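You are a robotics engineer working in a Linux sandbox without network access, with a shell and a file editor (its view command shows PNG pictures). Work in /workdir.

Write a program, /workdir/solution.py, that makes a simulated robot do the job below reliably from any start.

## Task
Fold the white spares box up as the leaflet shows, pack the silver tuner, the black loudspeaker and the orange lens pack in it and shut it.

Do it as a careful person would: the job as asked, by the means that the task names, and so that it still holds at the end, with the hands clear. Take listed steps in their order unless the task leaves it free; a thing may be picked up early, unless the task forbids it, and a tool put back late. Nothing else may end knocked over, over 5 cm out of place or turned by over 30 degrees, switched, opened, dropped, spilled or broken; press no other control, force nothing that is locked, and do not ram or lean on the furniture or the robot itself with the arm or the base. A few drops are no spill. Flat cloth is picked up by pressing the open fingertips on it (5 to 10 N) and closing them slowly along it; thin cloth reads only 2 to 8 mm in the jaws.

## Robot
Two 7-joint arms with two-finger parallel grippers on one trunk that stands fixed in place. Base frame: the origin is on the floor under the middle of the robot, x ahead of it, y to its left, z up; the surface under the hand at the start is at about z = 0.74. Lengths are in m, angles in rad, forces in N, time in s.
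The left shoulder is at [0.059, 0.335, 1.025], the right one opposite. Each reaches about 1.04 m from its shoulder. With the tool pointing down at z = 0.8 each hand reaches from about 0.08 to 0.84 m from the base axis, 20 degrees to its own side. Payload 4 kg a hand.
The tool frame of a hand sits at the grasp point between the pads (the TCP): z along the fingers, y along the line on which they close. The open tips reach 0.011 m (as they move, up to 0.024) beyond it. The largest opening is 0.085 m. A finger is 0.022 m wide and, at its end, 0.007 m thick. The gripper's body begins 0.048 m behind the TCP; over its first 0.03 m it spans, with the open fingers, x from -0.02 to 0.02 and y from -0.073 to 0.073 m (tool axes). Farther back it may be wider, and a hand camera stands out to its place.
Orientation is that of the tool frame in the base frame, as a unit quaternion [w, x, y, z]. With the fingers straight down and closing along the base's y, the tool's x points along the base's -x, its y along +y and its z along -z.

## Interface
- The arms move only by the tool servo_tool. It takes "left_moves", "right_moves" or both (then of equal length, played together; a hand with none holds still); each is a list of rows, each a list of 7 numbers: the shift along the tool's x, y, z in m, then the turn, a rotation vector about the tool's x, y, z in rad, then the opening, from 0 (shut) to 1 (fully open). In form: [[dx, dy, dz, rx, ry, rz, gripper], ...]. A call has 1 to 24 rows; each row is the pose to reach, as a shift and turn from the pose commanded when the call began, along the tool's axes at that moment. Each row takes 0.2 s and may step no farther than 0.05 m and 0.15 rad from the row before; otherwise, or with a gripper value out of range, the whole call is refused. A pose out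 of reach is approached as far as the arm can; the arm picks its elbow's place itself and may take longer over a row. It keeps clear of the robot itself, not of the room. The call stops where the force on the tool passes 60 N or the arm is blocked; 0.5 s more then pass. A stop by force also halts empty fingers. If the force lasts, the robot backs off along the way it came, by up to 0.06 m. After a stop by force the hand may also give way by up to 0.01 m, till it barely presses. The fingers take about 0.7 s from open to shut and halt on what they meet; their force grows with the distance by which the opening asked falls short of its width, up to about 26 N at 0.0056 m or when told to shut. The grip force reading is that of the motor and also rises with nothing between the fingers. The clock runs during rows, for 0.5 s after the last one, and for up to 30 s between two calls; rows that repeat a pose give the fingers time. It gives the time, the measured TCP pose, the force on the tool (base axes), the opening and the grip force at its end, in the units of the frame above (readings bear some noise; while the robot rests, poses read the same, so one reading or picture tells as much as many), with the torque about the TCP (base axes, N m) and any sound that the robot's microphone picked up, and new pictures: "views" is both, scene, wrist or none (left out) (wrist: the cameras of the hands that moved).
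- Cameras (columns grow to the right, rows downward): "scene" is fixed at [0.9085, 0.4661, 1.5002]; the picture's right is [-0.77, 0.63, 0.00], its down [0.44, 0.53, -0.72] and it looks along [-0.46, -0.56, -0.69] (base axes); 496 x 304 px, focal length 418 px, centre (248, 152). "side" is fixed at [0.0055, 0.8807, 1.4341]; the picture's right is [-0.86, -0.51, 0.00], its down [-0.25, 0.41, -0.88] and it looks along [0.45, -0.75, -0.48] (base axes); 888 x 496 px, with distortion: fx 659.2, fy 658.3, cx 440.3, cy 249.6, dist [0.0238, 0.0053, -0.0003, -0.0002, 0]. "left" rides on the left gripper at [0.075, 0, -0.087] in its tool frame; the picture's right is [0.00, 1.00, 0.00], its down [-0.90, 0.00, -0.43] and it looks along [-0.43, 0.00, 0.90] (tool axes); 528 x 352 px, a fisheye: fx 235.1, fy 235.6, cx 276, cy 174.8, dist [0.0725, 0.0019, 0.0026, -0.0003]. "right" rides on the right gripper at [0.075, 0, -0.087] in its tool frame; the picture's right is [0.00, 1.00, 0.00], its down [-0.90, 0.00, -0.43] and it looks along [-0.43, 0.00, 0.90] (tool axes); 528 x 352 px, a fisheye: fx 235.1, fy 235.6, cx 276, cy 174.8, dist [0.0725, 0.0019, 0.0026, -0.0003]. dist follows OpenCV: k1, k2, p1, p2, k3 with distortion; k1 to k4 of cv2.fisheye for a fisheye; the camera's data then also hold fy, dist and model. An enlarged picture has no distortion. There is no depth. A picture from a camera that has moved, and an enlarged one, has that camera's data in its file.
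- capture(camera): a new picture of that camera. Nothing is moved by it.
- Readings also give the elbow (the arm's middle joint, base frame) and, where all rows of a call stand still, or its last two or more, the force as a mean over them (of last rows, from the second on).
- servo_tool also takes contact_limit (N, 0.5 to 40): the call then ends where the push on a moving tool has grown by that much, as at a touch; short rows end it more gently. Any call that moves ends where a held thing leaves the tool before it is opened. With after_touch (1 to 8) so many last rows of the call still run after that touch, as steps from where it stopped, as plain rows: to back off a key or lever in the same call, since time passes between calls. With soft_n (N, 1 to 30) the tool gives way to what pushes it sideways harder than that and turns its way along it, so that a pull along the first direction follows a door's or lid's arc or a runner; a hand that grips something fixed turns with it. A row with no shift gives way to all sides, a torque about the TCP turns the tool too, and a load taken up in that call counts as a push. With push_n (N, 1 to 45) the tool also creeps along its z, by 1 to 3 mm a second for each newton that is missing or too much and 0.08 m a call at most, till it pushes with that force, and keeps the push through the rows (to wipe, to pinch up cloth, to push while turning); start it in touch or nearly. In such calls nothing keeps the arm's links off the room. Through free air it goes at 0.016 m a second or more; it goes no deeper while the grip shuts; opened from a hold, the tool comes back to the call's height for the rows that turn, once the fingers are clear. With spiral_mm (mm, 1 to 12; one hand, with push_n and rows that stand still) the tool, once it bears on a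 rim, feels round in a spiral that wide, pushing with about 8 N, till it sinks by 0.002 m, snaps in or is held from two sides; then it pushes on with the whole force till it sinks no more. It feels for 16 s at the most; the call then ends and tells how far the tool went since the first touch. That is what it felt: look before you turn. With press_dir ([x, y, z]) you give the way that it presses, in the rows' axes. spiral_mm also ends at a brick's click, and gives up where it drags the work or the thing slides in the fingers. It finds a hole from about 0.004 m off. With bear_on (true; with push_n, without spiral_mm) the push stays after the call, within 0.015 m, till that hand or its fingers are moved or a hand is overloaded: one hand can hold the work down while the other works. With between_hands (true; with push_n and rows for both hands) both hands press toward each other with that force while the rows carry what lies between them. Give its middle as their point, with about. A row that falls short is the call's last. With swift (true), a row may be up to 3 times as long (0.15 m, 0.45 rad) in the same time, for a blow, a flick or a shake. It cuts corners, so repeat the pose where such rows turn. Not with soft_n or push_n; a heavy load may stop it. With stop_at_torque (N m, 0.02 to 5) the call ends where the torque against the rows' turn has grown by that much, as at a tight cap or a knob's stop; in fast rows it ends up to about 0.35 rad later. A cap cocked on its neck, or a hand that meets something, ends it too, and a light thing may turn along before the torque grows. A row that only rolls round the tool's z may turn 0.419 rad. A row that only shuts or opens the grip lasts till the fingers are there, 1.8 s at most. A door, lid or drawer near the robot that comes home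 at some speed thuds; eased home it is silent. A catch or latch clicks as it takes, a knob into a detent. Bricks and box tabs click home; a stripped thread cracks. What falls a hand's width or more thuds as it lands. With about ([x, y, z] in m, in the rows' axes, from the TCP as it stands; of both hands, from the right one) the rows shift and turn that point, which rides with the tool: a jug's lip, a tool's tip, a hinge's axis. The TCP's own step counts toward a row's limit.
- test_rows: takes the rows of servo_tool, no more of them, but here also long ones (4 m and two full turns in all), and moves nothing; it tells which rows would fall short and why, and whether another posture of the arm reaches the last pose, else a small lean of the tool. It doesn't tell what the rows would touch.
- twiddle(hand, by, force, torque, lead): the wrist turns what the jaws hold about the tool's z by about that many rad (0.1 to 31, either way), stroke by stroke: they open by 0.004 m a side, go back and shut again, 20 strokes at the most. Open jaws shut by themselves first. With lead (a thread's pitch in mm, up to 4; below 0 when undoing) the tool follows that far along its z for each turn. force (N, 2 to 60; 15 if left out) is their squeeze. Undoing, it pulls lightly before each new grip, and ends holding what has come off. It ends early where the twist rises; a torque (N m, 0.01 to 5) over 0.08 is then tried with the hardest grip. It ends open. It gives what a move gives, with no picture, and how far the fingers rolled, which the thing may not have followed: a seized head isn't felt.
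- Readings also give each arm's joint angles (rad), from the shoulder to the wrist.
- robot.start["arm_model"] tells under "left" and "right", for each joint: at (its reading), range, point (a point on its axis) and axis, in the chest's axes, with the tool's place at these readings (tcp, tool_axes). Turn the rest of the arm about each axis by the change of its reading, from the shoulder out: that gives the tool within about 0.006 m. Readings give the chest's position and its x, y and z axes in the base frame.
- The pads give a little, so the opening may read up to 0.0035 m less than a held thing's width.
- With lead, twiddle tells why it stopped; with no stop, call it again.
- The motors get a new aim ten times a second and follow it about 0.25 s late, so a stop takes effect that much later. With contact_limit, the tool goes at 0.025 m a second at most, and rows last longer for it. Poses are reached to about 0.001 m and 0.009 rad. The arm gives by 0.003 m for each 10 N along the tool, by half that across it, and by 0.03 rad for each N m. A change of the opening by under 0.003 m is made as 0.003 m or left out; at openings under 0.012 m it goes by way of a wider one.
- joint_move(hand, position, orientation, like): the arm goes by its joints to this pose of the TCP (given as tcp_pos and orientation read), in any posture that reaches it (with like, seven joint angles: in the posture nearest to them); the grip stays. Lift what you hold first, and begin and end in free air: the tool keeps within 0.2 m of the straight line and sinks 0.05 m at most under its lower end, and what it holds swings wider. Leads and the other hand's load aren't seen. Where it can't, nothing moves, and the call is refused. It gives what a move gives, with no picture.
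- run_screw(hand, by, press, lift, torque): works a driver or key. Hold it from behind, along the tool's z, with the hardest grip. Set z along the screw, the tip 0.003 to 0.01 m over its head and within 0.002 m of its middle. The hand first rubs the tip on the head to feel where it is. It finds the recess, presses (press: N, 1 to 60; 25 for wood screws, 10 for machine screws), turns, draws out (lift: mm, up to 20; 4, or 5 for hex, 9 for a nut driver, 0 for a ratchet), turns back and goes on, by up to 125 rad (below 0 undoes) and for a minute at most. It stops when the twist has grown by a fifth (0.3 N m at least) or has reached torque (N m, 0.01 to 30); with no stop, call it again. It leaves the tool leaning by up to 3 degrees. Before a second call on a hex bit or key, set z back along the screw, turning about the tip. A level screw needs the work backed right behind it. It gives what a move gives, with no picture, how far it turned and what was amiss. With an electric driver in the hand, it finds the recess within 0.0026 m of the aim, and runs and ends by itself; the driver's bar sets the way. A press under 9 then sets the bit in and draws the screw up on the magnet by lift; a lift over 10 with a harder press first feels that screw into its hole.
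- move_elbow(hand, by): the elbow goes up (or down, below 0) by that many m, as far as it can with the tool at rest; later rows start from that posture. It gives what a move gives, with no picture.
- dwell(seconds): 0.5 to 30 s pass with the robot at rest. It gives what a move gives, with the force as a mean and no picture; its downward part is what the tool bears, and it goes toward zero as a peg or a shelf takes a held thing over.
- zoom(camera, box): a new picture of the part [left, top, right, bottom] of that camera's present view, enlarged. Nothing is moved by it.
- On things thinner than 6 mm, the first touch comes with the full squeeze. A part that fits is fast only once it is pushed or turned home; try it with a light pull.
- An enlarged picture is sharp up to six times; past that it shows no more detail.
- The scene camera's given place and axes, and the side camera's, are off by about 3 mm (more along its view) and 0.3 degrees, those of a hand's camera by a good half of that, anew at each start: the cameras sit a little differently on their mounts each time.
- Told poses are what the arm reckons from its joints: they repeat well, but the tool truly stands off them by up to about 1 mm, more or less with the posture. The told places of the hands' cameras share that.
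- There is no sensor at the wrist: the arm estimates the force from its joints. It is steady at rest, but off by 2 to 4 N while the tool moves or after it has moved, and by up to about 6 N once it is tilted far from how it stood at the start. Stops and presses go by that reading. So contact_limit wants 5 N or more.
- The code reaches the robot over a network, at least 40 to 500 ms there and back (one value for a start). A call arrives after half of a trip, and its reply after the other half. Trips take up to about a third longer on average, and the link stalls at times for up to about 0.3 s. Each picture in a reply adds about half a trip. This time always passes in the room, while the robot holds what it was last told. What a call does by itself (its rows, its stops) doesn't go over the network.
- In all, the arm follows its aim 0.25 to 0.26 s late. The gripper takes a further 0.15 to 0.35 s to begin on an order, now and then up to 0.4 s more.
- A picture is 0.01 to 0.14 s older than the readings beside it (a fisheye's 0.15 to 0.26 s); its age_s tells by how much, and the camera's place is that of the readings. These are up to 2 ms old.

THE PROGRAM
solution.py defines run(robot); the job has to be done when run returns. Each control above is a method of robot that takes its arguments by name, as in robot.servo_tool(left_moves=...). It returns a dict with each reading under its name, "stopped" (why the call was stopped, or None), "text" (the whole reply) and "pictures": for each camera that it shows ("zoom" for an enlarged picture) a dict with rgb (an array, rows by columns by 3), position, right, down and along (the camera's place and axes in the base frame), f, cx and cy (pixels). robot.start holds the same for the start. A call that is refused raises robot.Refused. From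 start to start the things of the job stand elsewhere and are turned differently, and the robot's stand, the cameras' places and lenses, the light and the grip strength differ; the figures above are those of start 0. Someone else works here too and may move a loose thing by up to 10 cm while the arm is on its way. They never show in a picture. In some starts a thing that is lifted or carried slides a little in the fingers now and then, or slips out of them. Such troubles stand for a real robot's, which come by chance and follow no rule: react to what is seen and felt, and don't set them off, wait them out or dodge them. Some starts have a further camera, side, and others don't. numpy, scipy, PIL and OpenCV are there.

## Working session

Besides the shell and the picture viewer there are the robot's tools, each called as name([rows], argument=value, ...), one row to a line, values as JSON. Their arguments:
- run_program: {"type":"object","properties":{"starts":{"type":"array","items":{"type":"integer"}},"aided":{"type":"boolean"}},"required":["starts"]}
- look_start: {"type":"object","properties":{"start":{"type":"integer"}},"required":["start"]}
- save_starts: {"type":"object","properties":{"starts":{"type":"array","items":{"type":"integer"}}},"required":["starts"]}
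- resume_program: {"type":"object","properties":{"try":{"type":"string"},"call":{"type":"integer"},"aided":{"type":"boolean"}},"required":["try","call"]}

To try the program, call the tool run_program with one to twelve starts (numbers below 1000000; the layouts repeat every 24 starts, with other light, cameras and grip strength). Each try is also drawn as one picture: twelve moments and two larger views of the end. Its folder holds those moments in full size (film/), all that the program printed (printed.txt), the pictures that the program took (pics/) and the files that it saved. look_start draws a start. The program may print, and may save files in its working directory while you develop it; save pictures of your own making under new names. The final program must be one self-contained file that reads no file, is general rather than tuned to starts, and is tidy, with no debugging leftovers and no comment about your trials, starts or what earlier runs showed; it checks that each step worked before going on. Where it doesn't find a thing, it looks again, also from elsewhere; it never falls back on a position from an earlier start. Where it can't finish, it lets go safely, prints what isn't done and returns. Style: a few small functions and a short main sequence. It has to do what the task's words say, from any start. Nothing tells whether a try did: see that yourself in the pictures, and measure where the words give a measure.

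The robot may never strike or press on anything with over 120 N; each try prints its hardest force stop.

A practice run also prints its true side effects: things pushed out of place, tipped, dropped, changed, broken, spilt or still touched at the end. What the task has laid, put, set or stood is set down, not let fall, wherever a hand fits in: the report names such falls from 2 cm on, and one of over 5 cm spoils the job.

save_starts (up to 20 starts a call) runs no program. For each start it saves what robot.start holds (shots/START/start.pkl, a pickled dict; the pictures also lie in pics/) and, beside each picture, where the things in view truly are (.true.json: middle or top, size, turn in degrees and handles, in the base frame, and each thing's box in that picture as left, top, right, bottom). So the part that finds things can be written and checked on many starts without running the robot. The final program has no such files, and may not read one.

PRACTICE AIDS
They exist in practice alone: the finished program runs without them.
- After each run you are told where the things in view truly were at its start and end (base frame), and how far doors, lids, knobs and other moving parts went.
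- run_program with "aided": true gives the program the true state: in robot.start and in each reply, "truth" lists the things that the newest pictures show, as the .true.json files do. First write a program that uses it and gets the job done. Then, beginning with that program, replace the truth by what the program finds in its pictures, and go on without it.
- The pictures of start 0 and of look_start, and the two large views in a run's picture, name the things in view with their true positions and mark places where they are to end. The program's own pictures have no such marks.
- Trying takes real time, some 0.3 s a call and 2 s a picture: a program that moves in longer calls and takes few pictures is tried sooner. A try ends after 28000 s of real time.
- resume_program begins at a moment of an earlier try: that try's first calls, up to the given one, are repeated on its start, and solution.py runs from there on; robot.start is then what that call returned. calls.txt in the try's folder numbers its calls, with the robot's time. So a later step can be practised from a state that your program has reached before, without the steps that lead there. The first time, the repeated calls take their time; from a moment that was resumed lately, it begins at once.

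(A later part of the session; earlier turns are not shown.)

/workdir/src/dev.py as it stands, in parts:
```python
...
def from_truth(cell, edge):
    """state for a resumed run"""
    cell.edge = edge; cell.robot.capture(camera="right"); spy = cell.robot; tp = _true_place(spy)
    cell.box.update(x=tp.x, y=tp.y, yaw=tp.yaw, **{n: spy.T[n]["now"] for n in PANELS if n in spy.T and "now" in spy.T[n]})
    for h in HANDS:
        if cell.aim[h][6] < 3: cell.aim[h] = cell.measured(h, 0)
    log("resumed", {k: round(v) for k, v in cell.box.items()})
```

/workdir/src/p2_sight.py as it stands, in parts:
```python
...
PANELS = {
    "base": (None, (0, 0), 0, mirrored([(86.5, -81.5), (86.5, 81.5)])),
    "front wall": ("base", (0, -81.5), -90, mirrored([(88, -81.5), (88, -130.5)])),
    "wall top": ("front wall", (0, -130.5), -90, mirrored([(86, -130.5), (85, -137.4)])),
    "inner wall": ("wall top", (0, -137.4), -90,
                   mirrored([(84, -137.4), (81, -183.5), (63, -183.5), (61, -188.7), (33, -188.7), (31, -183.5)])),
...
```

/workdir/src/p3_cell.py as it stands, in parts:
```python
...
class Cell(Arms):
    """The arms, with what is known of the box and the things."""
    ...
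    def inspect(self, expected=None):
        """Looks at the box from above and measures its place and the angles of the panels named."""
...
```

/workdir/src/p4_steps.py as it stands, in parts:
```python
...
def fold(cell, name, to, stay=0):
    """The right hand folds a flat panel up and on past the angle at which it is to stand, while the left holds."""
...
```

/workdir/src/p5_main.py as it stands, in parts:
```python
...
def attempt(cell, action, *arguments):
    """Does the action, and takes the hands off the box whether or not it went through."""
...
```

```bash
cd /workdir && cat src/p1_arms.py src/p2_sight.py
```

```text
"""Folds the spares box, packs it and shuts it.

Lengths are in mm and angles in degrees; heights count from the table top.
The box's frame lies in the middle of its base: +y points to the lid, -y to the
front, and +x to the side that faces the robot once the box is squared up.
A pose is [tip x, y, z, camera's bearing, lean x, lean y, opening].
"""
import re

import cv2
import numpy as np
from scipy.spatial.transform import Rotation

TABLE = np.array([0, 0, 740.0])
UP = np.array([0, 0, 1.0])
HANDS = ("left", "right")
SHOULDER = {"left": np.array([59, 335, 285.0]), "right": np.array([59, -335, 285.0])}
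WRIST_STOP = {"left": 145, "right": 215}
WRIST_BACK, WRIST_REACH = 334, 722
OPEN = 85
TIP_CORNERS = np.array([[x, y, 0.0] for x in (-11, 11) for y in (-7, 7)])


class Trouble(Exception):
    """A move did not go as meant; the step may be tried again."""


class Unfinished(Exception):
    """A step could not be done."""


# ---------------------------------------------------------------- geometry

def cos(angle):
    return np.cos(np.radians(angle))


def sin(angle):
    return np.sin(np.radians(angle))


def unit(bearing):
    return np.array([cos(bearing), sin(bearing), 0.0])


def turn(axis, angle):
    return Rotation.from_rotvec(np.asarray(axis, float) * angle, degrees=True).as_matrix()


def wrap(angle, period=360):
    return (angle + period / 2) % period - period / 2


def stance(camera, lean=0, towards=0):
    """A hand with its camera at one bearing and its wrist leaning towards another."""
    return np.array([camera, *lean * unit(towards)[:2]])


def tool_axes(held):
    camera, lean_x, lean_y = held
    return turn([-lean_y, lean_x, 0], 1) @ turn(UP, camera) @ np.diag([1, -1, -1])


def stance_of(axes):
    up = -axes[:, 2]
    lean = np.degrees(np.arccos(np.clip(up[2], -1, 1)))
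    towards = np.degrees(np.arctan2(up[1], up[0]))
    camera = turn(unit(towards + 90), -lean) @ axes[:, 0]
    return stance(np.degrees(np.arctan2(camera[1], camera[0])), lean, towards)


def tip_length(opening):
    """How far the fingertips reach beyond the TCP."""
    return np.sqrt(57.15 ** 2 - (opening / 2 - 4.9) ** 2) - 32.6


def shifted(pose, by):
    return np.array([*pose[:3] + by, *pose[3:]])


def raised(pose, height):
    return np.array([*pose[:2], max(pose[2], height), *pose[3:]])


class Place:
    """A frame on the table."""

    def __init__(self, x=0.0, y=0.0, yaw=0.0):
        self.x, self.y, self.yaw = x, y, yaw

    def world(self, points):
        return np.asarray(points, float) @ turn(UP, self.yaw).T + [self.x, self.y, 0]

    def local(self, points):
        return (np.asarray(points, float) - [self.x, self.y, 0]) @ turn(UP, self.yaw)

    def pose(self, tip, held, opening=0):
        lean = turn(UP, self.yaw)[:2, :2] @ held[1:]
        return np.array([*self.world(tip), held[0] + self.yaw, *lean, opening])

    def touch(self, point, held, push=-UP):
        """The pose in which shut fingertips, going along push, meet the point with their leading edge."""
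        corners = TIP_CORNERS @ tool_axes(held).T
        lead = np.exp(corners @ push)
        return self.pose(point - lead @ corners / lead.sum(), held)


WORLD = Place()


# ---------------------------------------------------------------- arms

class Arms:
    def __init__(self, robot):
        self.robot, self.reading, self.sounds = robot, robot.start, ""
        self.aim = {hand: self.measured(hand, self.width(hand)) for hand in HANDS}

    def width(self, hand):
        return min(OPEN, self.reading[hand + "_gripper_width"] * 1000)

    def force(self, hand):
        return np.array(self.reading[hand + "_contact_force"])

    def measured(self, hand, opening=None):
        opening = self.aim[hand][6] if opening is None else opening
        axes = Rotation.from_quat(np.roll(self.reading[hand + "_orientation"], -1)).as_matrix()
        tcp = np.array(self.reading[hand + "_tcp_pos"]) * 1000 - TABLE
        return self.unwound(hand, [*tcp + axes[:, 2] * tip_length(opening), *stance_of(axes), opening])

    def tip(self, hand):
        return self.measured(hand)[:3]

    def give(self, hand):
        """How far the tip is pushed off its aim."""
        return self.tip(hand) - self.aim[hand][:3]

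    @staticmethod
    def unwound(hand, pose):
        """The same pose, with the bearing counted from the stop of that wrist."""
        pose = np.array(pose, float)
        pose[3] = (pose[3] - WRIST_STOP[hand]) % 360 + WRIST_STOP[hand]
        return pose

    @staticmethod
    def span(hand, pose):
        return np.linalg.norm(pose[:3] - tool_axes(pose[3:6])[:, 2] * WRIST_BACK - SHOULDER[hand])

    def eased(self, hand, pose):
        """The pose, leaning towards the shoulder as far as the arm needs to reach it."""
        pose = self.unwound(hand, pose)
        home = (SHOULDER[hand] - pose[:3])[:2]
        for _ in range(100):
            if self.span(hand, pose) <= WRIST_REACH:
                break
            pose[4:6] += 0.5 * home / np.linalg.norm(home)
        return pose

    def rows(self, ways, step):
        """The poses of the ways, cut into steps that the arms take together."""
        last, rows = {hand: self.aim[hand] for hand in ways}, []
        for i in range(max(map(len, ways.values()))):
            goal = {hand: self.eased(hand, way[min(i, len(way) - 1)]) for hand, way in ways.items()}
            gaps = [goal[hand] - last[hand] for hand in ways]
            count = int(max(max(np.linalg.norm(gap[:3]) / step, np.linalg.norm(gap[3:6]) / 7) for gap in gaps)) + 1
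            for share in np.arange(1, count + 1) / count:
                rows.append({hand: (last[hand] + (goal[hand] - last[hand]) * share, goal[hand][6]) for hand in ways})
            last = goal
        return rows

    def relative(self, hand, pose, opening):
        """A pose as a row of servo_tool."""
        aim = self.aim[hand]
        base, axes = tool_axes(aim[3:6]), tool_axes(pose[3:6])
        shift = pose[:3] - axes[:, 2] * tip_length(pose[6]) - aim[:3] + base[:, 2] * tip_length(aim[6])
        spin = Rotation.from_matrix(base.T @ axes).as_rotvec()
        return [float(value) for value in (*shift @ base / 1000, *spin, opening / OPEN)]

    def move(self, step=32, carrying=False, **ways):
        """Takes one hand or both through lists of poses, at most step mm in a row."""
        rows = self.rows(ways, step)
        while rows:
            part = rows[:24]
            moves = {hand + "_moves": [self.relative(hand, *row[hand]) for row in part] for hand in part[0]}
            self.reading = self.robot.servo_tool(**moves)
            text, stopped = self.reading["text"], self.reading["stopped"]
            self.sounds += " ".join(re.findall(r"heard.*", text))
            if not stopped and "out of reach" not in text:
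                self.aim.update({hand: pose for hand, (pose, _) in part[-1].items()})
                rows = rows[24:]
                continue
            done = max(0, int((re.findall(r"row (\d+)", text) or [1])[0]) - 1)
            before = {hand: (pose, pose[6]) for hand, pose in self.aim.items()}
            self.aim = {hand: self.measured(hand, {**before, **rows[min(done, len(rows) - 1)]}[hand][1]) for hand in HANDS}
            if carrying or "left the tool" not in (stopped or ""):
                raise Trouble(stopped or "a pose is out of reach")
            rows = [{**before, **row} for row in rows[min(done, len(rows) - 1):]]

    def seek(self, hand, pose, limit=30, tries=3):
        """Makes up for the give of the arm, until the tip is at the pose or the force at the limit."""
        for _ in range(tries):
            error = pose[:3] - self.tip(hand)
            if np.linalg.norm(error) < 1.2 or np.linalg.norm(self.force(hand)) > limit:
                return
            self.move(**{hand: [shifted(self.aim[hand], error)] * 2})

    def over(self, hand, pose, height=85):
        """A way to the pose that keeps the tip at that height or above."""
        way = [raised(self.aim[hand], height), raised(pose, height), pose]
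        return way[int(self.aim[hand][2] >= height):len(way) - int(pose[2] >= height)]

    def wait(self, seconds):
        self.reading = self.robot.dwell(seconds=seconds)

    def bulk(self):
        """Balls (centre, radius) that cover both arms."""
        balls = []
        for hand in HANDS:
            pose = self.measured(hand, self.width(hand))
            tip, axes, jaw = pose[:3], tool_axes(pose[3:6]), pose[6] / 2
            parts = [((0, side * (jaw + out), -back), size) for side in (-1, 1)
                     for out, back, size in ((3, 8, 15), (8, 25, 17), (14, 45, 20))]
            parts += [((0, side * (30 + jaw / 2), -70), 27) for side in (-1, 0, 1)]
            parts += [((0, 0, -back), 50) for back in range(110, 340, 35)]
            parts += [((70, 0, -115), 40), ((55, 0, -185), 55)]
            balls += [(tip + axes @ offset, size) for offset, size in parts]
            elbow = np.array(self.reading[hand + "_elbow"]) * 1000 - TABLE
            balls += [(centre, 60) for centre in np.linspace(tip - axes[:, 2] * WRIST_BACK, elbow, 8)]
        return balls


# ---------------------------------------------------------------- the box and the things

def mirrored(outline):
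    return outline + [(-x, y) for x, y in reversed(outline)]


# name: parent, a point of the crease, bearing away from the crease, outline on the flat blank
PANELS = {
    "base": (None, (0, 0), 0, mirrored([(86.5, -81.5), (86.5, 81.5)])),
    "front wall": ("base", (0, -81.5), -90, mirrored([(88, -81.5), (88, -130.5)])),
    "wall top": ("front wall", (0, -130.5), -90, mirrored([(86, -130.5), (85, -137.4)])),
    "inner wall": ("wall top", (0, -137.4), -90,
                   mirrored([(84, -137.4), (81, -183.5), (63, -183.5), (61, -188.7), (33, -188.7), (31, -183.5)])),
    "back wall": ("base", (0, 81.5), 90, mirrored([(87, 81.5), (87, 130.5)])),
    "lid": ("back wall", (0, 130.5), 90, mirrored([(83.5, 130.5), (83.5, 283.6)])),
    "flap": ("lid", (0, 283.6), 90, mirrored([(78, 283.6), (66, 324)])),
}
SIGN = {"near": 1, "far": -1}
for side, sign in SIGN.items():
    for name, parent, crease, bearing, outline in (
            ("side", "base", (86.5, 0), 0, [(86.5, -80), (135.7, -80), (135.7, 80), (86.5, 80)]),
            ("front ear", side + " side", (0, -78.3), -90,
             [(89.5, -78.3), (134, -78.3), (134, -119), (124, -139), (89.5, -139)]),
            ("back ear", side + " side", (0, 78.3), 90,
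             [(89.5, 78.3), (134.5, 78.3), (134.5, 115), (124, 135), (89.5, 135)]),
            ("wing", "lid", (82, 0), 0,
             [(82, 138), (90, 140), (100, 145), (112, 158), (124, 180), (124, 260), (82, 276)])):
        PANELS[f"{side} {name}"] = (parent, (sign * crease[0], crease[1]), 90 + sign * (bearing - 90),
                                    [(sign * x, y) for x, y in outline])
HALF_CARD = 1.4
COLOUR_WEIGHTS = np.float32([1, 0.3, 0.3])

# name: length, width, height; where it goes in the box and the bearing of its length there
THINGS = {
    "silver tuner": ((64, 38, 17), (-38, 24), 0),
    "black loudspeaker": ((70, 32, 19), (37, 24), 0),
    "orange lens pack": ((56, 40, 20), (0, -31), 90),
}


def folded(angles):
    """For each panel, the map from the flat blank to the box's frame."""
    maps = {None: (np.eye(3), UP * HALF_CARD)}
    for name, (parent, crease, bearing, _) in PANELS.items():
        (outer, shift), point = maps[parent], np.array([*crease, 0.0])
        own = turn(unit(bearing - 90), angles[name]) if angles.get(name) else np.eye(3)
        maps[name] = (outer @ own, outer @ (point - own @ point) + shift)
    return maps


def on_panel(name, point, angles):
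    """A point of the blank (z counts from the middle of the card) in the box's frame."""
    axes, shift = folded(angles)[name]
    return axes @ point + shift


def place_of(state):
    return Place(state["x"], state["y"], state["yaw"])


def box_faces(state):
    maps, place = folded(state), place_of(state)
    spin, origin = turn(UP, place.yaw), place.world(UP * state.get("z", 0))
    return [(outline @ maps[name][0][:, :2].T + maps[name][1]) @ spin.T + origin
            for name, (*_, outline) in PANELS.items()]


def block_faces(state, size):
    corners = place_of(state).world(np.array([[x, y, z] for x in (-0.5, 0.5) for y in (-0.5, 0.5) for z in (0, 1)]) * size)
    return [corners[list(face)] for face in ((1, 3, 7, 5), (0, 1, 3, 2), (4, 5, 7, 6), (0, 1, 5, 4), (2, 3, 7, 6))]


# ---------------------------------------------------------------- sight

def on_ground(eye, points):
    """Where the lines of sight through the points meet the table."""
    return eye[:2] + (points[:, :2] - eye[:2]) * eye[2] / np.maximum(eye[2] - points[:, 2:], eye[2] / 3)


class View:
    """A hand camera's picture, laid out on a patch of the table's plane."""

    def __init__(self, picture, balls, low, high, cell, mounting=0):
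        self.eye = np.array(picture["position"]) * 1000 - TABLE + mounting
        self.low, self.cell = np.array(low, float), cell
        self.x, self.y = np.meshgrid(*(np.arange(a, b, cell, dtype=np.float32) for a, b in zip(low, high)))
        rays = (np.dstack([self.x, self.y, 0 * self.x]) - self.eye).astype(np.float32)
        rays /= np.linalg.norm(rays, axis=2, keepdims=True)
        right, down, along = (rays @ np.float32(picture[axis]) for axis in ("right", "down", "along"))
        off_axis = np.arccos(np.clip(along, -1, 1 - 1e-7))
        bent = off_axis * (1 + sum(k * off_axis ** (2 * n + 2) for n, k in enumerate(picture["dist"]))) / np.sin(off_axis)
        u, v = picture["cx"] - 0.5 + picture["f"] * bent * right, picture["cy"] - 0.5 + picture["fy"] * bent * down
        rows, columns = picture["rgb"].shape[:2]
        self.rgb = cv2.remap(picture["rgb"].astype(np.float32), np.float32(u), np.float32(v), cv2.INTER_LINEAR) + 1
        self.seen = (u > 1) & (u < columns - 2) & (v > 1) & (v < rows - 2) & (off_axis < 1.02)
        for centre, radius in balls:
            distance = np.linalg.norm(centre - self.eye)
            if distance > radius + 12:
                self.seen &= rays @ np.float32(centre - self.eye) < np.sqrt(distance ** 2 - radius ** 2)
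        self.red, self.blue = self.rgb[..., 0], np.log(self.rgb[..., 2] / self.rgb[..., 0])
        lit = self.seen & (self.rgb[..., 2] > 60)
        if lit.sum() < 500:
            raise Trouble("the table is out of sight")
        table = lit & (abs(self.blue - np.percentile(self.blue[lit], 88)) < 0.07)
        self.warmth = np.median(self.blue[table]) - self.blue
        self.light = self.red / np.median(self.red[table])

    def foreign(self):
        """+1 where the colour is not the table's, -1 where it is."""
        return np.clip(np.maximum((self.warmth - 0.14) / 0.07, (self.red - 218) / 15), -1, 1)

    def card(self, edge):
        """+1 where there is white card, -1 where there is table or floor, 0 where neither shows."""
        off_table = np.clip((self.light - 0.95) / 0.15, -1, 1)
        return self.sharpened(np.where(self.x > edge + 4, self.foreign(), off_table) * self.seen)

    def solid(self):
        """+1 where something lies on the table, -1 where the table is bare."""
        return np.maximum(self.foreign(), np.clip((0.4 - self.light) / 0.1, -1, 1)) * self.seen

    def coloured(self, name):
        """+1 where something of that thing's colour lies, -1 where the table is bare."""
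        orange, black = self.warmth > 0.65, self.light * np.exp(-self.warmth) < 0.68
        match = {"orange": orange, "black": black & ~orange, "silver": ~black & ~orange}[name.split()[0]]
        return np.minimum(self.solid(), match)

    def sharpened(self, rough):
        """Rough evidence, with its borders moved to halfway between the colours on either side."""
        def brush(size):
            return cv2.getStructuringElement(cv2.MORPH_ELLIPSE, (int(size / self.cell) | 1,) * 2)

        def nearby(core):
            size = (int(16 / self.cell) | 1,) * 2
            weight = cv2.blur(np.float32(core), size)
            return cv2.blur(self.rgb * core[..., None], size) / np.maximum(weight, 1e-6)[..., None], weight > 0.02

        inside, outside = cv2.erode(np.uint8(rough > 0.3), brush(10)), cv2.erode(np.uint8(rough < -0.3), brush(4))
        (front, has_front), (back, has_back) = nearby(inside), nearby(outside)
        contrast = (front - back) * COLOUR_WEIGHTS
        share = ((self.rgb - back) * contrast).sum(axis=2) / np.maximum(((front - back) * contrast).sum(axis=2), 1)
        unlike_both = (rough > 0.3) & (share < 0)
        border = has_front & has_back & (inside == 0) & self.seen & ~unlike_both
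        return np.where(border, np.clip(2 * share - 1, -1, 1), rough)

    def outline(self, faces):
        """The cells that the faces hide from the camera."""
        mask = np.zeros(self.x.shape, np.uint8)
        for face in faces:
            cv2.fillPoly(mask, [np.int32((on_ground(self.eye, face) - self.low) / self.cell * 16)], 1, shift=4)
        return mask

    def fit(self, evidence, faces, state, steps):
        """Changes the entries of the state named in steps till the faces cover the evidence best."""
        def score(trial):
            mask = self.outline(faces(trial))
            return cv2.mean(evidence, mask)[0] * cv2.countNonZero(mask)

        evidence, best = np.float32(evidence), None
        for scale in (1, 1 / 2, 1 / 4, 1 / 8, 1 / 16):
            best, better = score(state), True
            while better:
                better = False
                for key, sense in ((key, sense) for key in steps for sense in (1, -1)):
                    trial = {**state, key: state[key] + sense * scale * steps[key]}
                    if key in PANELS and trial[key] < (-60 if "ear" in key else 0):
                        continue
                    value = score(trial)
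                    if value > best + 2:
                        state, best, better = trial, value, True
        return state, best

    def agreement(self, evidence, faces):
        """How well the rim of the faces' outline parts evidence inside from none outside: 1 at best."""
        mask = self.outline(faces)
        brush = np.ones((int(12 / self.cell) | 1,) * 2, np.uint8)
        inside, outside = (mask > cv2.erode(mask, brush)) & self.seen, (cv2.dilate(mask, brush) > mask) & self.seen
        if min(inside.sum(), outside.sum()) * self.cell ** 2 < 300:
            return 0.0
        return float(evidence[inside].mean() - evidence[outside].mean()) / 2


def table_edge(views):
    """The x of the table's near edge."""
    blue = sum(((view.foreign() < -0.5) & view.seen & (view.light > 0.5)).sum(axis=0) for view in views)
    seen = sum(view.seen.sum(axis=0) for view in views)
    share = blue / np.maximum(seen, 30)
    reach = int(20 / views[0].cell)
    rise = np.convolve(share, [1] * reach + [-1] * reach, "same")
    return float(views[0].x[0, np.argmax(rise)] - views[0].cell / 2)


def likely_places(view, evidence, faces, state, yaws):
    """The state moved to where the faces cover the evidence best, at each yaw, with its score."""
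    found, evidence = [], np.float32(evidence)
    for yaw in yaws:
        trial = {**state, "x": float(view.x.mean()), "y": float(view.y.mean()), "yaw": yaw}
        mask = view.outline(faces(trial))
        rim = cv2.dilate(mask, np.ones((int(40 / view.cell) | 1,) * 2, np.uint8))
        pattern = np.float32(2.0 * mask - rim)
        scores = cv2.filter2D(evidence, -1, pattern, borderType=cv2.BORDER_CONSTANT)
        best = np.unravel_index(np.argmax(scores), scores.shape)
        found.append((scores[best], {**trial, "x": float(view.x[best]), "y": float(view.y[best])}))
    return [state for _, state in sorted(found, key=lambda pair: -pair[0])]
```

```bash
cd /workdir && cat src/p3_cell.py src/p5_main.py src/dev.py src/e.py tools/build.sh tools/lg.sh
```

```text
# ---------------------------------------------------------------- the work cell

WHOLE_TABLE = (150, -800), (1050, 480)


class Cell(Arms):
    """The arms, with what is known of the box and the things."""

    def __init__(self, robot):
        super().__init__(robot)
        self.box, self.things, self.edge = dict.fromkeys(PANELS, 0.0), {}, None
        self.mounting = {hand: np.zeros(3) for hand in HANDS}
        self.holder = None

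    @property
    def place(self):
        """The box's frame; a held box goes along with the holding finger."""
        x, y = 0, 0
        if self.holder:
            x, y = (self.tip(self.holder["hand"]) - self.holder["from"])[:2]
        return Place(self.box["x"] + x, self.box["y"] + y, self.box["yaw"])

    def photo(self, hand):
        """Takes a picture; gives a function that lays it out on a patch of the table."""
        picture = self.robot.capture(camera=hand)["pictures"][hand]
        balls, mounting = self.bulk(), tool_axes(self.measured(hand)[3:6]) @ self.mounting[hand]
        return lambda low, high, cell: View(picture, balls, low, high, cell, mounting)

    def fit_box(self, photo, guesses, steps):
        """The state that explains the photo best, starting from each guess, and how well it agrees."""
        eye = photo(*WHOLE_TABLE, 8).eye
        ground = np.vstack([on_ground(eye, face) for guess in guesses for face in box_faces(guess)])
        view = photo(ground.min(axis=0) - 45, ground.max(axis=0) + 45, 0.8)
        card = view.card(self.edge)
        state, _ = max((view.fit(card, box_faces, guess, steps) for guess in guesses), key=lambda fit: fit[1])
        return state, view.agreement(card, box_faces(state))

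    def overlook(self, camera=-180):
        """The pose from which the right hand's camera sees the whole box."""
        middle = 70 if self.box["inner wall"] < 45 else 90
        return self.place.pose(unit(camera) * -25 + [0, middle, 220], stance(camera))

    def aside(self):
        """Where the left hand waits."""
        return self.place.pose([0, -270, 150], stance(40, 15, -90))

    def inspect(self, expected=None):
        """Looks at the box from above and measures its place and the angles of the panels named."""
        expected = expected or {}
        steps = {"x": 4, "y": 4, "yaw": 2, **dict.fromkeys(expected, 12)}
        for _ in range(3):
            self.move(left=self.over("left", self.aside()), right=self.over("right", self.overlook()))
            photo, guess = self.photo("right"), {**self.box, **expected}
            state, agreement = self.fit_box(photo, [guess, self.box] if expected else [guess], steps)
            if agreement > 0.55 and np.hypot(state["x"] - guess["x"], state["y"] - guess["y"]) < 40:
                self.box = state
                return
            view = photo(*WHOLE_TABLE, 4)
            place = likely_places(view, view.card(self.edge), box_faces, guess, guess["yaw"] + np.arange(-60, 61, 6))[0]
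            self.box.update({key: place[key] for key in ("x", "y", "yaw")})
        raise Unfinished("the box cannot be made out")

    def confirm(self, hand):
        """Checks, just before a hand meets the box, that it is still where it was seen."""
        state, _ = self.fit_box(self.photo(hand), [self.box], {"x": 8, "y": 8})
        if np.hypot(state["x"] - self.box["x"], state["y"] - self.box["y"]) > 9:
            raise Trouble("the box has been moved")

    def calibrate(self):
        """Finds how the right camera sits on its mount, from two opposite views of the flat blank."""
        errors = []
        for camera in (170 - self.box["yaw"], -10 - self.box["yaw"]):
            self.move(right=[self.overlook(camera)])
            state, _ = self.fit_box(self.photo("right"), [{**self.box, "z": 0}], {"x": 4, "y": 4, "yaw": 2, "z": 4})
            errors.append(np.array([state["x"], state["y"], state["z"]]))
        error = (errors[1] - errors[0] * [1, 1, -1]) / 2
        if np.linalg.norm(error) > 15:
            raise Trouble("the blank has been moved")
        self.mounting["right"] -= error @ tool_axes(self.measured("right")[3:6])

    def fit_thing(self, photo, name, guess):
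        """The place of a thing near the guess, or None."""
        def faces(state):
            return block_faces(state, THINGS[name][0])

        view = photo((guess["x"] - 100, guess["y"] - 100), (guess["x"] + 100, guess["y"] + 100), 0.8)
        solid = view.sharpened(view.solid())
        state, _ = view.fit(solid, faces, guess, {"x": 6, "y": 6, "yaw": 12})
        body = view.outline(faces(state)) > 0
        if view.agreement(solid, faces(state)) > 0.5 and (view.coloured(name)[body] > 0).mean() > 0.5:
            return state
        return None

    def spot(self, photo, name):
        """The place of a thing that lies on the table anywhere in the photo, or None."""
        view = photo(*WHOLE_TABLE, 4)
        evidence = view.coloured(name) * (view.x > self.edge)
        guesses = likely_places(view, evidence, lambda state: block_faces(state, THINGS[name][0]), {}, range(0, 180, 15))
        return self.fit_thing(photo, name, guesses[0])

    def search(self, names):
        """Looks over the left part of the table from several places till these things are found."""
        for name in names:
            self.things.pop(name, None)
        for out, left, camera in ((190, 110, 90), (230, 0, 110), (120, 220, 90), (230, 130, 200), (130, 100, 0)):
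            if all(name in self.things for name in names):
                return
            self.move(left=self.over("left", WORLD.pose([self.edge + out, left, 260], stance(camera))))
            photo = self.photo("left")
            found = {name: self.spot(photo, name) for name in names if name not in self.things}
            self.things.update({name: state for name, state in found.items() if state})

    def survey(self):
        """Finds the table's edge, the flat blank and the things."""
        views = [View(self.robot.start["pictures"][hand], self.bulk(), *WHOLE_TABLE, 4) for hand in HANDS]
        for x, y in ((420, -200), (600, -250), (520, -50)):
            self.move(left=[WORLD.pose([450, 250, 260], stance(180))], right=[WORLD.pose([x, y, 260], stance(170), OPEN)])
            views.append(self.photo("right")(*WHOLE_TABLE, 4))
            self.edge = table_edge(views)
            card = np.clip(sum(view.card(self.edge) for view in views), -1, 1)
            self.box = likely_places(views[-1], card, box_faces, self.box, range(0, 360, 6))[0]
            if card[views[-1].outline(box_faces(self.box)) > 0].mean() > 0.7:
                return self.search(THINGS)
        raise Unfinished("the flat box was not found")

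    def press(self, hand, spot, held, depth=32):
        """Pins the box to the table with shut fingertips, without pushing it sideways."""
        pose = self.place.touch([*spot, 3], held)
        home = (SHOULDER[hand] - pose[:3]) * [1, 1, 0]
        pressing = shifted(pose, (0.3 * home / np.linalg.norm(home) - UP) * depth)
        self.move(step=20, **{hand: [shifted(pose, UP * 2), pressing, pressing]})
        self.move(**{hand: [shifted(pressing, self.force(hand) * [0.6, 0.6, 0])]})
        self.holder = {"hand": hand, "from": self.tip(hand)}

    def let_go(self):
        """Takes both hands straight up, clear of the box."""
        place, self.holder = self.place, None
        self.box.update(x=place.x, y=place.y)
        self.move(**{hand: [raised(self.measured(hand), self.tip(hand)[2] + 6), raised(self.measured(hand), 90)] for hand in HANDS})


# ---------------------------------------------------------------- the job

def attempt(cell, action, *arguments):
    """Does the action, and takes the hands off the box whether or not it went through."""
    try:
        action(cell, *arguments)
    except Trouble as trouble:
        print(f"{action.__name__}: {trouble}")
    cell.let_go()


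def ensure(cell, action, goals):
    """Repeats the action till the panels stand as they should. goals: {panel: (least angle, usual angle)}."""
    pending = list(goals)
    for _ in range(3):
        attempt(cell, action, pending)
        cell.inspect({name: goals[name][1] for name in goals})
        pending = [name for name in goals if cell.box[name] < goals[name][0]]
        if not pending:
            return
    raise Unfinished("the box's " + " and ".join(pending) + " would not fold")


def square_up(cell, slide, room):
    for _ in range(4):
        goal = work_place(cell, room)
        if np.hypot(goal.x - cell.box["x"], goal.y - cell.box["y"]) < 12 and abs(wrap(cell.box["yaw"] - 180)) < 3:
            return
        attempt(cell, slide, goal)
        cell.inspect()
    raise Unfinished("the box would not slide to where both hands reach it")


# ---- dev overlay
import sys as _sys, time as _time
_LOG = open("log.txt", "w")
def log(*a, both=False):
    print(*a, file=_LOG); _LOG.flush()
    if both: print(*a)
class Spy:
    def __init__(s, robot):
        s._r = robot; s.start = robot.start; s.Refused = robot.Refused; s.n = 0; s.T = {}; s.fresh = set(); s.note(robot.start); s.time = robot.start.get("time", 0)
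    def note(s, r):
        s.fresh = set(); s.time = r.get("time", getattr(s, "time", 0))
        for t in r.get("truth") or []:
            n = t["name"].replace("white spares box", "").strip() or "box"
            n = n.replace("right ", "near ").replace("left ", "far ").replace("lid wing", "wing").replace("lid flap", "flap")
            s.T[n] = t; s.fresh.add(n)
    def __getattr__(s, name):
        def f(**k):
            r = getattr(s._r, name)(**k); s.n += 1; s.note(r)
            if name == "servo_tool":
                for l in r["text"].split("\n"):
                    if l.strip() and not l.startswith(("stops so", "time", "left_", "right_", "chest", "left joints", "right joints")): log("   >", l[:200])
            return r
        return f
def _short(n): return "".join(w[0] for w in n.split()).upper()
def _true_place(spy):
    A, B = [], []
    for n, p in {"box": (0, 0), "near side": (86.5, 0), "far side": (-86.5, 0), "front wall": (0, -81.5), "back wall": (0, 81.5)}.items():
        if n in spy.fresh and (n == "box" or "pivot" in spy.T[n]):
            A.append(p); B.append(np.array(spy.T[n].get("pivot", spy.T[n]["centre"])[:2]) * 1000)
    if len(A) < 3: return None
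    A, B = np.array(A, float), np.array(B); a, b = A - A.mean(0), B - B.mean(0)
    yaw = np.degrees(np.arctan2((a[:, 0] * b[:, 1] - a[:, 1] * b[:, 0]).sum(), (a * b).sum()))
    return Place(*(B.mean(0) - turn(UP, yaw)[:2, :2] @ A.mean(0)), yaw % 360)
_said = {}
def show(cell, tag):
    spy = cell.robot; out = f"[{spy.n}] {spy.time:.0f}s {tag}: "
    pl = cell.place if "x" in cell.box else WORLD
    for h in HANDS:
        out += f"{h[0].upper()}{np.round(pl.local(cell.tip(h))).astype(int).tolist()}F{np.round(cell.force(h) @ turn(UP, pl.yaw)).astype(int).tolist()}w{cell.width(h):.0f} "
    if "box" in spy.fresh:
        b = spy.T["box"]; out += f"box{np.round(pl.local(np.array(b['centre']) * 1000 - TABLE)).astype(int).tolist()}y{wrap(b['yaw'] - pl.yaw):.0f}t{b['tilt']} "
    for n, t in spy.T.items():
        if "now" in t and n in spy.fresh and abs(t["now"] - _said.get(n, 0)) > 1.5:
            _said[n] = t["now"]; out += f"{_short(n)}={t['now']:.0f} "
    log(out.replace(", ", ","))
def _wrap(cls, name, after):
    old = getattr(cls, name)
    def f(self, *a, **k):
        fr = _sys._getframe(1); tag = f"{fr.f_code.co_name}:{fr.f_lineno}"
        try: r = old(self, *a, **k)
        except Exception as e:
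            show(self, tag + " EXC " + str(e)[:60]); raise
        after(self, tag, r, *a, **k); return r
    setattr(cls, name, f)
_wrap(Arms, "move", lambda c, tag, r, *a, **k: show(c, tag))
_wrap(Arms, "wait", lambda c, tag, r, *a, **k: show(c, tag))
_k = [0]
def _after_fit(c, tag, r, photo, guesses, steps):
    s, q = r; spy = c.robot; tp = _true_place(spy)
    out = f"[{spy.n}] FIT {tag} q{q:.2f} at {s['x']:.1f},{s['y']:.1f},{s['yaw']:.1f} "
    if tp: out += f"err {s['x'] - tp.x:.1f},{s['y'] - tp.y:.1f},{wrap(s['yaw'] - tp.yaw):.1f} "
    if "z" in steps: out += f"z{s['z']:.1f} "
    for n in steps:
        if n in PANELS: out += f"{_short(n)} {s[n]:.0f}" + (f"({spy.T[n]['now']:.0f}) " if n in spy.fresh else " ")
    log(out)
    eye = photo(*WHOLE_TABLE, 8).eye; G = np.vstack([on_ground(eye, f) for f in box_faces(s)])
    v = photo(G.min(0) - 45, G.max(0) + 45, 1.0); m = v.outline(box_faces(s)); rim = m > cv2.erode(m, np.ones((3, 3)))
    a = np.uint8(np.clip(v.rgb[..., ::-1], 0, 255)); b = np.uint8(127 + 127 * v.card(c.edge))[..., None].repeat(3, 2); a[rim] = b[rim] = (0, 0, 255)
    cv2.imwrite(f"fit{spy.n:03d}.png", np.hstack([i.transpose(1, 0, 2)[::-1, ::-1] for i in (a, b)]))
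_wrap(Cell, "fit_box", _after_fit)
def _after_thing(c, tag, s, photo, name, guess):
    t = c.robot.T.get(name); out = f"[{c.robot.n}] THING {name} guess {guess['x']:.0f},{guess['y']:.0f} "
    if s: out += f"at {s['x']:.0f},{s['y']:.0f},{s['yaw']:.0f} "
    if t: out += f"err {s['x'] - t['centre'][0] * 1000:.1f},{s['y'] - t['centre'][1] * 1000:.1f},{wrap(s['yaw'] - t['yaw'], 180):.0f}" if s else f"true {t['centre']}"
    log(out)
_wrap(Cell, "fit_thing", _after_thing)
_init = Cell.__init__
def _new_init(self, robot): _init(self, Spy(robot))
Cell.__init__ = _new_init
def from_truth(cell, edge):
    """state for a resumed run"""
    cell.edge = edge; cell.robot.capture(camera="right"); spy = cell.robot; tp = _true_place(spy)
    cell.box.update(x=tp.x, y=tp.y, yaw=tp.yaw, **{n: spy.T[n]["now"] for n in PANELS if n in spy.T and "now" in spy.T[n]})
    for h in HANDS:
        if cell.aim[h][6] < 3: cell.aim[h] = cell.measured(h, 0)
    log("resumed", {k: round(v) for k, v in cell.box.items()})
def run(robot):
    cell = Cell(robot); from_truth(cell, 400); cell.mounting["right"] = np.array([0.45, -0.32, 1.6])
    hold_base(cell, "left")
    fold(cell, "near side", 138, 10)
    fold(cell, "far side", 148, 5)
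    cell.let_go()
    cell.inspect({"near side": 88, "far side": 88, **{n: -15 for n in PANELS if "ear" in n.split()}})
#!/bin/bash
# build.sh [dev|e]
cd /workdir; F="src/p1_arms.py src/p2_sight.py src/p3_cell.py src/p4_steps.py src/p5_main.py"
case "$1" in dev) F="$F src/dev.py";; e) F="$F src/dev.py src/e.py";; esac
cat $F > solution.py; python3 -c "import ast;ast.parse(open('solution.py').read())" && python3 -m pyflakes solution.py 2>/dev/null | head; wc -l solution.py
#!/bin/bash
# lg.sh [run-prefix] : newest run's log
d=$(ls -d /workdir/runs/$1* | tail -1); cat $d/log.txt | cut -c1-${2:-170}
```

```bash
cd /workdir && cat src/p4_steps.py
```

```text
# ---------------------------------------------------------------- moving the box

def between(start, goal, share):
    return Place(start.x + (goal.x - start.x) * share, start.y + (goal.y - start.y) * share,
                 start.yaw + wrap(goal.yaw - start.yaw) * share)


def slide_blank(cell, goal):
    """Slides the flat blank over the table, with a corner of each open fingertip resting in one of its slots."""
    def pose(share, height):
        return np.array([*between(cell.place, goal, share).touch([0, -76.3, height], stance(-90, 40, 90))[:6], OPEN])

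    cell.move(right=cell.over("right", pose(0, 60)))
    cell.confirm("right")
    cell.move(right=[pose(0, 6)])
    cell.seek("right", pose(0, 6))
    cell.move(step=15, right=[pose(0, -9)] * 2)
    cell.move(step=15, right=[pose(share, -9) for share in (0.25, 0.5, 0.75, 1, 1)])
    cell.move(right=[shifted(cell.aim["right"], (pose(1, 0)[:3] - cell.tip("right")) * [1, 1, 0])])
    cell.box.update(x=goal.x, y=goal.y, yaw=goal.yaw)


def slide_tray(cell, goal):
    """Slides the tray over the table by its front wall."""
    def pose(share, opening, height=25):
        return between(cell.place, goal, share).pose([0, -78.5, height], stance(0), opening)

    cell.move(left=cell.over("left", pose(0, 35, 75)))
    cell.confirm("right")
    cell.move(left=[pose(0, 35), pose(0, 0), pose(0, 0), pose(0, 0)])
    try:
        cell.move(step=20, carrying=True, left=[pose(share, 0) for share in (0.5, 1, 1)])
    finally:
        cell.move(left=[np.array([*cell.aim["left"][:6], 35])] * 3)
    cell.box.update(x=goal.x, y=goal.y, yaw=goal.yaw)


def work_place(cell, room):
    """Where the box stands square to the robot, with that much room from its middle to the things."""
    x = cell.edge + (160 if cell.edge < 420 else 100)
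    near = [thing["y"] for thing in cell.things.values() if abs(thing["x"] - x) < 200]
    return Place(x, min([y - room for y in near] + [130 - room]), 180)


# ---------------------------------------------------------------- folding

def fold(cell, name, to, stay=0):
    """The right hand folds a flat panel up and on past the angle at which it is to stand, while the left holds."""
    _, crease, bearing, outline = PANELS[name]
    out = unit(bearing)
    length = max(np.subtract(outline, crease) @ out[:2])
    middle = np.array([crease[0], crease[1] or {"side": 10, "wing": 210}[name.split()[1]], 0.0])
    upright = stance(-270 if name == "flap" else -180)
    leaning = stance(upright[0], 20 * (name != "flap"), 90)

    def at(radius, height, held=upright):
        return cell.place.touch(middle + out * radius + UP * height, held, -out - UP)

    def arc(angle, radius, held=upright):
        return at(radius * cos(angle) + HALF_CARD * sin(angle), radius * sin(angle) + HALF_CARD * (1 - cos(angle)), held)

    cell.move(right=cell.over("right", at(length + 15, 5)))
    if cell.box[name] < 15:
        middle += out * crack(cell, at, length, turn(UP, cell.box["yaw"]) @ out)
    radius = length - 10
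    cell.move(step=12, right=[at(length + 5, 2), at(length - 5, 3), at(length - 9, 9), at(length - 16, 16)]
              + [arc(angle, radius) for angle in (50, 70)]
              + [arc(angle, radius, leaning) for angle in np.linspace(90, to, 6)])
    cell.seek("right", arc(to, radius, leaning))
    if stay:
        cell.wait(stay)
    cell.move(right=[arc(angle, radius, leaning) for angle in np.linspace(to, 85, 4)[1:]] + [at(10, 70, leaning)])


def crack(cell, at, length, out):
    """Presses on the edge of a flat panel and lifts it by friction, so that a finger then fits under it.

    Gives how much farther out than expected the edge was met.
    """
    holding = cell.aim["left"]
    for force in (18, 21, 24):
        cell.move(right=[at(length + 15, 5), at(length + 15, -1), at(length + 6, -1)])
        pose = at(length - 12, -1)
        for _ in range(5):
            cell.move(step=8, right=[pose], left=[shifted(holding, out * force * 0.4)])
            offset = (cell.tip("right") - at(length, 0)[:3]) @ out
            lacking, height = force - cell.force("right") @ out, cell.tip("right")[2]
            if offset < -10 or lacking < 1.5 and height < 0.6:
                break
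            pose = shifted(pose, -out * np.clip(0.8 * lacking, 0, 8) - UP * max(0, height + 0.3))
        radius = length - cell.give("right") @ out
        cell.move(step=12, right=[at(offset + radius * cos(angle), radius * sin(angle)) for angle in (15, 35, 55)])
        lifted = np.linalg.norm(cell.give("right")) > 2.5
        cell.move(step=20, right=[at(offset + length * 0.7 + 8, length * 0.7 + 5), at(offset + length + 8, 8)], left=[holding])
        if offset < -10:
            break
        if lifted:
            return offset
    raise Trouble("an edge could not be lifted")


def sweep_ear(cell, hand, name, held, to=166):
    """Shut fingertips sweep an ear round its upright crease."""
    x, y = SIGN[name.split()[0]], 1 if "back" in name else -1
    finger = np.vstack([TIP_CORNERS, TIP_CORNERS * [0.64, 2.1, 1] - UP * 15]) @ tool_axes(held).T
    way = []
    for angle in [-75, -40, *np.linspace(0, to, 10)]:
        along, push = np.array([-x * sin(angle), y * cos(angle), 0]), np.array([-x * cos(angle), -y * sin(angle), 0])
        lead = np.exp(finger @ push / 2)
        point = np.array([x * 89, y * 78.3, 0]) + along * 42 - push * HALF_CARD - lead @ finger / lead.sum()
        way.append(cell.place.pose([*point[:2], 9 - finger[:4, 2].min()], held))
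    cell.move(**{hand: cell.over(hand, way[0])})
    cell.move(step=20, **{hand: way[1:] + way[-1:]})
    cell.move(**{hand: way[-2:-6:-1] + [raised(way[-5], 80)]})


def hold_base(cell, hand):
    spot, held = ((0, -20), stance(0, 35, -90)) if hand == "left" else ((0, 40), stance(-270, 15, 90))
    cell.move(**{hand: cell.over(hand, cell.place.touch([*spot, 75], held))})
    cell.confirm("right")
    cell.press(hand, spot, held)


def raise_sides(cell, names):
    hold_base(cell, "left")
    for name in names:
        fold(cell, name, 163)


def turn_back_ears(cell, names):
    hold_base(cell, "left")
    for name in names:
        sweep_ear(cell, "right", name, stance(-180, 8, 90))


def turn_front_ears(cell, names):
    hold_base(cell, "right")
    for name in names:
        sweep_ear(cell, "left", name, stance(0, 8, -90))


def roll_front(cell, _):
    """The left hand raises the front wall, rolls the inner wall over the ears and presses its tabs home."""
    def edge(y, z):
        return cell.place.touch([0, y, z], stance(90), unit(90) - UP)

    def jaw(y, z, lean, opening, inset=0):
        across = np.array([0, cos(lean), sin(lean)])
        return cell.place.pose([0, y, z] - across * (opening / 2 + inset), stance(0, lean, -90), opening)

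    def under(share):
        angles = {"front wall": 90 * share, "wall top": 35 * share, "inner wall": 35 * share}
        return jaw(*on_panel("inner wall", [0, -173.4, -1.5], angles)[1:], 35, 52, 5)

    hold_base(cell, "right")
    cell.move(left=cell.over("left", edge(-194, 15)))
    cell.move(step=8, left=[edge(-192, 6), edge(-190, -1.5), edge(-173.5, -2), edge(-173.5, -2)])
    cell.move(step=6, left=[edge(*point) for point in ((-172.5, 14), (-168, 26), (-160, 36), (-150, 40), (-143, 40))])
    cell.move(left=[edge(-170, 25), edge(-195, 25), jaw(-192, 12, 35, 0, 5)])
    cell.move(step=10, left=[jaw(-174, 12, 35, 0, 5), jaw(-166, 36, 35, 0, 5), jaw(-153, 58, 35, 20, 5), jaw(-130, 73, 35, 52, 5)])
    cell.move(step=15, left=[under(share) for share in (0.55, 0.65, 0.75, 0.85, 0.85)])
    for y, z, lean in ((-50.5, 78, 35), (-41.5, 65, 30), (-38, 53, 24), (-39, 40, 16), (-42, 30, 10), (-46.5, 22, 5),
                       (-51, 16, 2), (-51, 8, 0), (-60, 8, -2), (-68, 8, -4), (-73, 8, -5)):
        opening = (y + 83.2 + max(lean / 20, -0.6 * lean)) / cos(lean)
        cell.move(step=5, left=[jaw(y, z, lean, opening)] * 2)
    squeezed = jaw(-75, 6, -5, 11)
    cell.move(left=[np.array([*squeezed[:6], 0])] * 3)
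    cell.move(left=[cell.place.pose([0, -80, 14], stance(0), 50)] * 3 + [cell.place.pose([0, -80, 80], stance(0), 50)])
    cell.move(left=[cell.place.pose([0, -76, 70], stance(0))] * 4 + [cell.place.pose([0, -76, 54], stance(0))])
    cell.move(step=5, left=[cell.place.pose([0, -76, 36], stance(0))] * 2)


# ---------------------------------------------------------------- the lid

def behind(cell, point, normal, lean):
    """The right hand's shut fingertips, leaning to the right, against a face of the lid or the back wall."""
    return cell.place.touch(point, stance(-180, lean, 90), normal)


def raise_back(cell, _, tilt=45):
    """The left hand tips the tray by its front wall, and the right one folds the back wall up from below."""
    pivot = np.array([0, -83.0, 0])

    def pinch(angle, opening=0, height=20):
        return cell.place.pose(pivot + turn(unit(0), angle) @ [0, 4.5, height], stance(0, angle, -90), opening)

    def wall(angle, lean, gap=0):
        point = on_panel("back wall", [0, 109.5, -HALF_CARD - gap], {"back wall": angle})
        return behind(cell, pivot + turn(unit(0), tilt) @ (point - pivot), turn(unit(0), angle + tilt) @ UP, lean)

    cell.move(left=cell.over("left", pinch(0, 35, 75)))
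    cell.confirm("right")
    cell.move(left=[pinch(0, 35), pinch(0), pinch(0), pinch(0)], right=[cell.place.pose([0, 350, 110], stance(-180, 15, 90))])
    try:
        if cell.width("left") < 5:
            raise Trouble("the front wall was missed")
        cell.move(carrying=True, left=[pinch(angle) for angle in np.linspace(0, tilt, 9)[1:]])
        cell.move(carrying=True, right=[cell.place.pose([0, 220, 120], stance(-180, 55, 90)), wall(0, 72, 22)])
        way = [wall(angle, 72 - 0.65 * angle) for angle in (0, 15, 30, 45, 60, 75, 93)]
        cell.move(step=12, carrying=True, right=way + way[-1:])
        cell.move(right=way[-2:2:-1] + [wall(45, 40, 60)])
    finally:
        cell.move(right=[cell.place.pose([0, 350, 200], stance(-180, 20, 90))])
        cell.move(left=[pinch(angle) for angle in np.linspace(tilt, 0, 9)] + [pinch(0), pinch(0, 30), pinch(0, 30), pinch(0, 30)])


def fold_lid_panels(cell, names):
    """The left hand pins the lid to the table, and the right one folds its wings and its flap."""
    held = stance(0, 35, -90)

    def on_lid(angle):
        return cell.place.touch([0, 81.5 + 113.5 * cos(angle), 113.5 * sin(angle) + 3], held)

    cell.move(left=cell.over("left", on_lid(cell.box["back wall"] + 25), 120))
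    cell.confirm("right")
    cell.move(step=15, left=[on_lid(angle) for angle in np.linspace(cell.box["back wall"], 1, 4)])
    cell.press("left", (0, 195), held)
    cell.holder["from"] -= turn(UP, cell.box["yaw"]) @ [0, 9, 0]
    try:
        for name in names:
            fold(cell, name, *((102, 0) if name == "flap" else (171, 4)))
    finally:
        cell.move(right=[raised(cell.measured("right"), 90), cell.place.pose([0, 350, 150], stance(-180, 10, 90))])
        cell.move(step=15, left=[on_lid(angle) for angle in (0, 10, 20, 30, 45, 60)])
        cell.holder = None


def shut(cell, _):
    """The right hand swings the lid over; the left one backs the tray, tucks the flap in and presses the lid down."""
    def lid(wall, angle, along, lean, gap=0):
        point = on_panel("lid", [0, 130.5 + along, -HALF_CARD - gap], {"back wall": wall, "lid": angle})
        return behind(cell, point, turn(unit(0), wall + angle) @ UP, lean)

    def front(y, z, lean=12):
        held = stance(270, lean, -90)
        return cell.place.pose([0, y, z] + tool_axes(held)[:, 0] * 11, held)

    cell.move(left=cell.over("left", front(-105, 70, 25)))
    cell.confirm("right")
    cell.move(left=[front(-100, 25, 25)], right=cell.over("right", cell.place.pose([0, 335, 45], stance(-180, 25, 90)), 150))
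    cell.move(left=[front(-84, 25, 25)], right=[cell.place.pose([0, 290, 40], stance(-180, 45, 90)), lid(24, 0, 145, 58, 18)])
    cell.move(step=20, right=[lid(35, 0, 145, 58), lid(45, 0, 140, 60), lid(55, 0, 130, 62), lid(60, 0, 80, 62), lid(65, 0, 45, 58)])
    cell.move(step=10, right=[lid(78, 0, 40, 52), lid(89, 0, 40, 45), lid(89, 15, 40, 45), lid(89, 30, 42, 40),
                              lid(89, 45, 45, 30), lid(89, 58, 45, 30), lid(89, 72, 45, 30)])
    cell.seek("right", lid(90, 72, 45, 30), 15)
    cell.move(left=[front(-125, 25, 25), front(-125, 56)])
    cell.move(step=8, left=[front(-67, 56)] * 2)
    cell.move(step=4, right=[lid(89, 85, 45, 30)] * 2)
    cell.move(left=[front(-95, 58), front(-95, 105), front(-50, 100), front(-50, 70)])
    cell.move(step=8, left=[front(-50, 51.5)] * 2)
```

```bash
cd /workdir && python3 - <<'E'
import re
p='src/p4_steps.py'; s=open(p).read()
s=s.replace('''        fold(cell, name, 163)
''','''        fold(cell, name, 149, 5)
''')
open(p,'w').write(s)
E
cat > src/e.py <<'E'
def run(robot):
    cell = Cell(robot); from_truth(cell, 400); cell.mounting["right"] = np.array([0.45, -0.32, 1.6])
    ears = {n: -12 for n in PANELS if "ear" in n.split()}
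    attempt(cell, raise_sides, ["near side", "far side"])
    cell.inspect({"near side": 87, "far side": 87, **ears})
    attempt(cell, turn_back_ears, ["near back ear", "far back ear"])
    cell.inspect({"near back ear": 87, "far back ear": 87})
    attempt(cell, turn_front_ears, ["near front ear", "far front ear"])
    cell.inspect({"near front ear": 87, "far front ear": 87})
E
sh tools/build.sh e
```

```text
956 solution.py
```

resume_program(try="069_start1", call=27, aided=true)

```text
start 1: the program ran to its end; ended at 186 s after 58 calls; force stops 0; side effects: none; picture: runs/071_start1/film.png
truly, at the start (base frame, m): white spares box middle [0.618, -0.093, 0.741], turned 133.0 degrees; silver tuner middle [0.617, 0.163, 0.748], turned 37.0 degrees; white spares box inside top [0.617, -0.094, 0.743], turned 133.0 degrees; black loudspeaker middle [0.713, 0.167, 0.749], turned 62.0 degrees; orange lens pack middle [0.5, 0.091, 0.75], turned -46.0 degrees; black panel frame middle [0.516, 0.415, 0.744], turned -90.0 degrees; white spares box right front ear middle [0.622, 0.062, 0.741], turned to -0.0 degrees (shut 90.0, open 0.0); white spares box right back ear middle [0.465, -0.083, 0.741], turned to 0.0 degrees (shut 90.0, open 0.0); white spares box right lid wing middle [0.395, -0.162, 0.741], turned to 0.0 degrees (shut 90.0, open 0.0); white spares box right side middle [0.543, -0.011, 0.741], turned to 0.0 degrees (shut 90.0, open 0.0); white spares box back wall middle [0.54, -0.165, 0.741], turned to -0.0 degrees (shut 90.0, open 0.0); white spares box lid middle [0.466, -0.234, 0.741], turned to 0.0 degrees (shut 90.0, open 0.0); small diffuser middle [0.696, 0.405, 0.761], turned -90.0 degrees; white spares box lid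 flap middle [0.396, -0.299, 0.741], turned to 0.0 degrees (shut 90.0, open 0.0); white spares box left lid wing middle [0.533, -0.31, 0.741], turned to 0.0 degrees (shut 90.0, open 0.0); white spares box left back ear middle [0.616, -0.246, 0.741], turned to 0.0 degrees (shut 90.0, open 0.0)
truly, at the end (base frame, m): white spares box middle [0.56, -0.172, 0.741], turned -179.0 degrees; silver tuner middle [0.617, 0.163, 0.748], turned 37.0 degrees; white spares box inside top [0.56, -0.174, 0.743], turned -179.0 degrees; black loudspeaker middle [0.713, 0.167, 0.749], turned 62.0 degrees; orange lens pack middle [0.5, 0.091, 0.75], turned -46.0 degrees; white spares box inner wall middle [0.557, -0.01, 0.742], turned to -0.0 degrees (shut 90.0, open 0.0); white spares box right back ear middle [0.499, -0.253, 0.769], turned to 86.2 degrees (shut 90.0, open 0.0); white spares box wall top middle [0.558, -0.038, 0.742], turned to -0.0 degrees (shut 90.0, open 0.0); white spares box left back ear middle [0.623, -0.25, 0.769], turned to 88.7 degrees (shut 90.0, open 0.0); white spares box right side middle [0.47, -0.173, 0.766], turned to 82.7 degrees (shut 90.0, open 0.0); white spares box front wall middle [0.558, -0.066, 0.742], turned to 0.1 degrees (shut 90.0, open 0.0); white spares box back wall middle [0.561, -0.278, 0.742], turned to 0.0 degrees (shut 90.0, open 0.0); white spares box left front ear middle [0.619, -0.091, 0.77], turned to 87.0 degrees (shut 90.0, open 0.0); white spares box right front ear middle [0.498, -0.095, 0.77], turned to 90.1 degrees (shut 90.0, open 0.0); white spares box left side middle [0.649, -0.171, 0.766], turned to 82.5 degrees (shut 90.0, open 0.0); white spares box lid middle [0.563, -0.379, 0.742], turned to -0.0 degrees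 (shut 90.0, open 0.0)
truly, parts that move: white spares box right front ear turns from 90 (shut) to 0 (open) degrees: -0 at the start, -27.9 to 167.7 on the way, 90.1 at the end; white spares box right back ear turns from 90 (shut) to 0 (open) degrees: 0 at the start, -27.9 to 165.2 on the way, 86.2 at the end; white spares box right lid wing turns from 90 (shut) to 0 (open) degrees: 0 at the start, 0 to 0.1 on the way, 0.1 at the end; white spares box right side turns from 90 (shut) to 0 (open) degrees: 0 at the start, 0 to 146.8 on the way, 82.7 at the end; white spares box back wall turns from 90 (shut) to 0 (open) degrees: -0 at the start, -0 to 0.3 on the way, 0 at the end; white spares box lid turns from 90 (shut) to 0 (open) degrees: 0 at the start, -0.3 to 0 on the way, -0 at the end; white spares box lid flap turns from 90 (shut) to 0 (open) degrees: 0 at the start, 0 to 0 on the way, 0 at the end; white spares box left lid wing turns from 90 (shut) to 0 (open) degrees: 0 at the start, 0 to 0.1 on the way, 0.1 at the end
```

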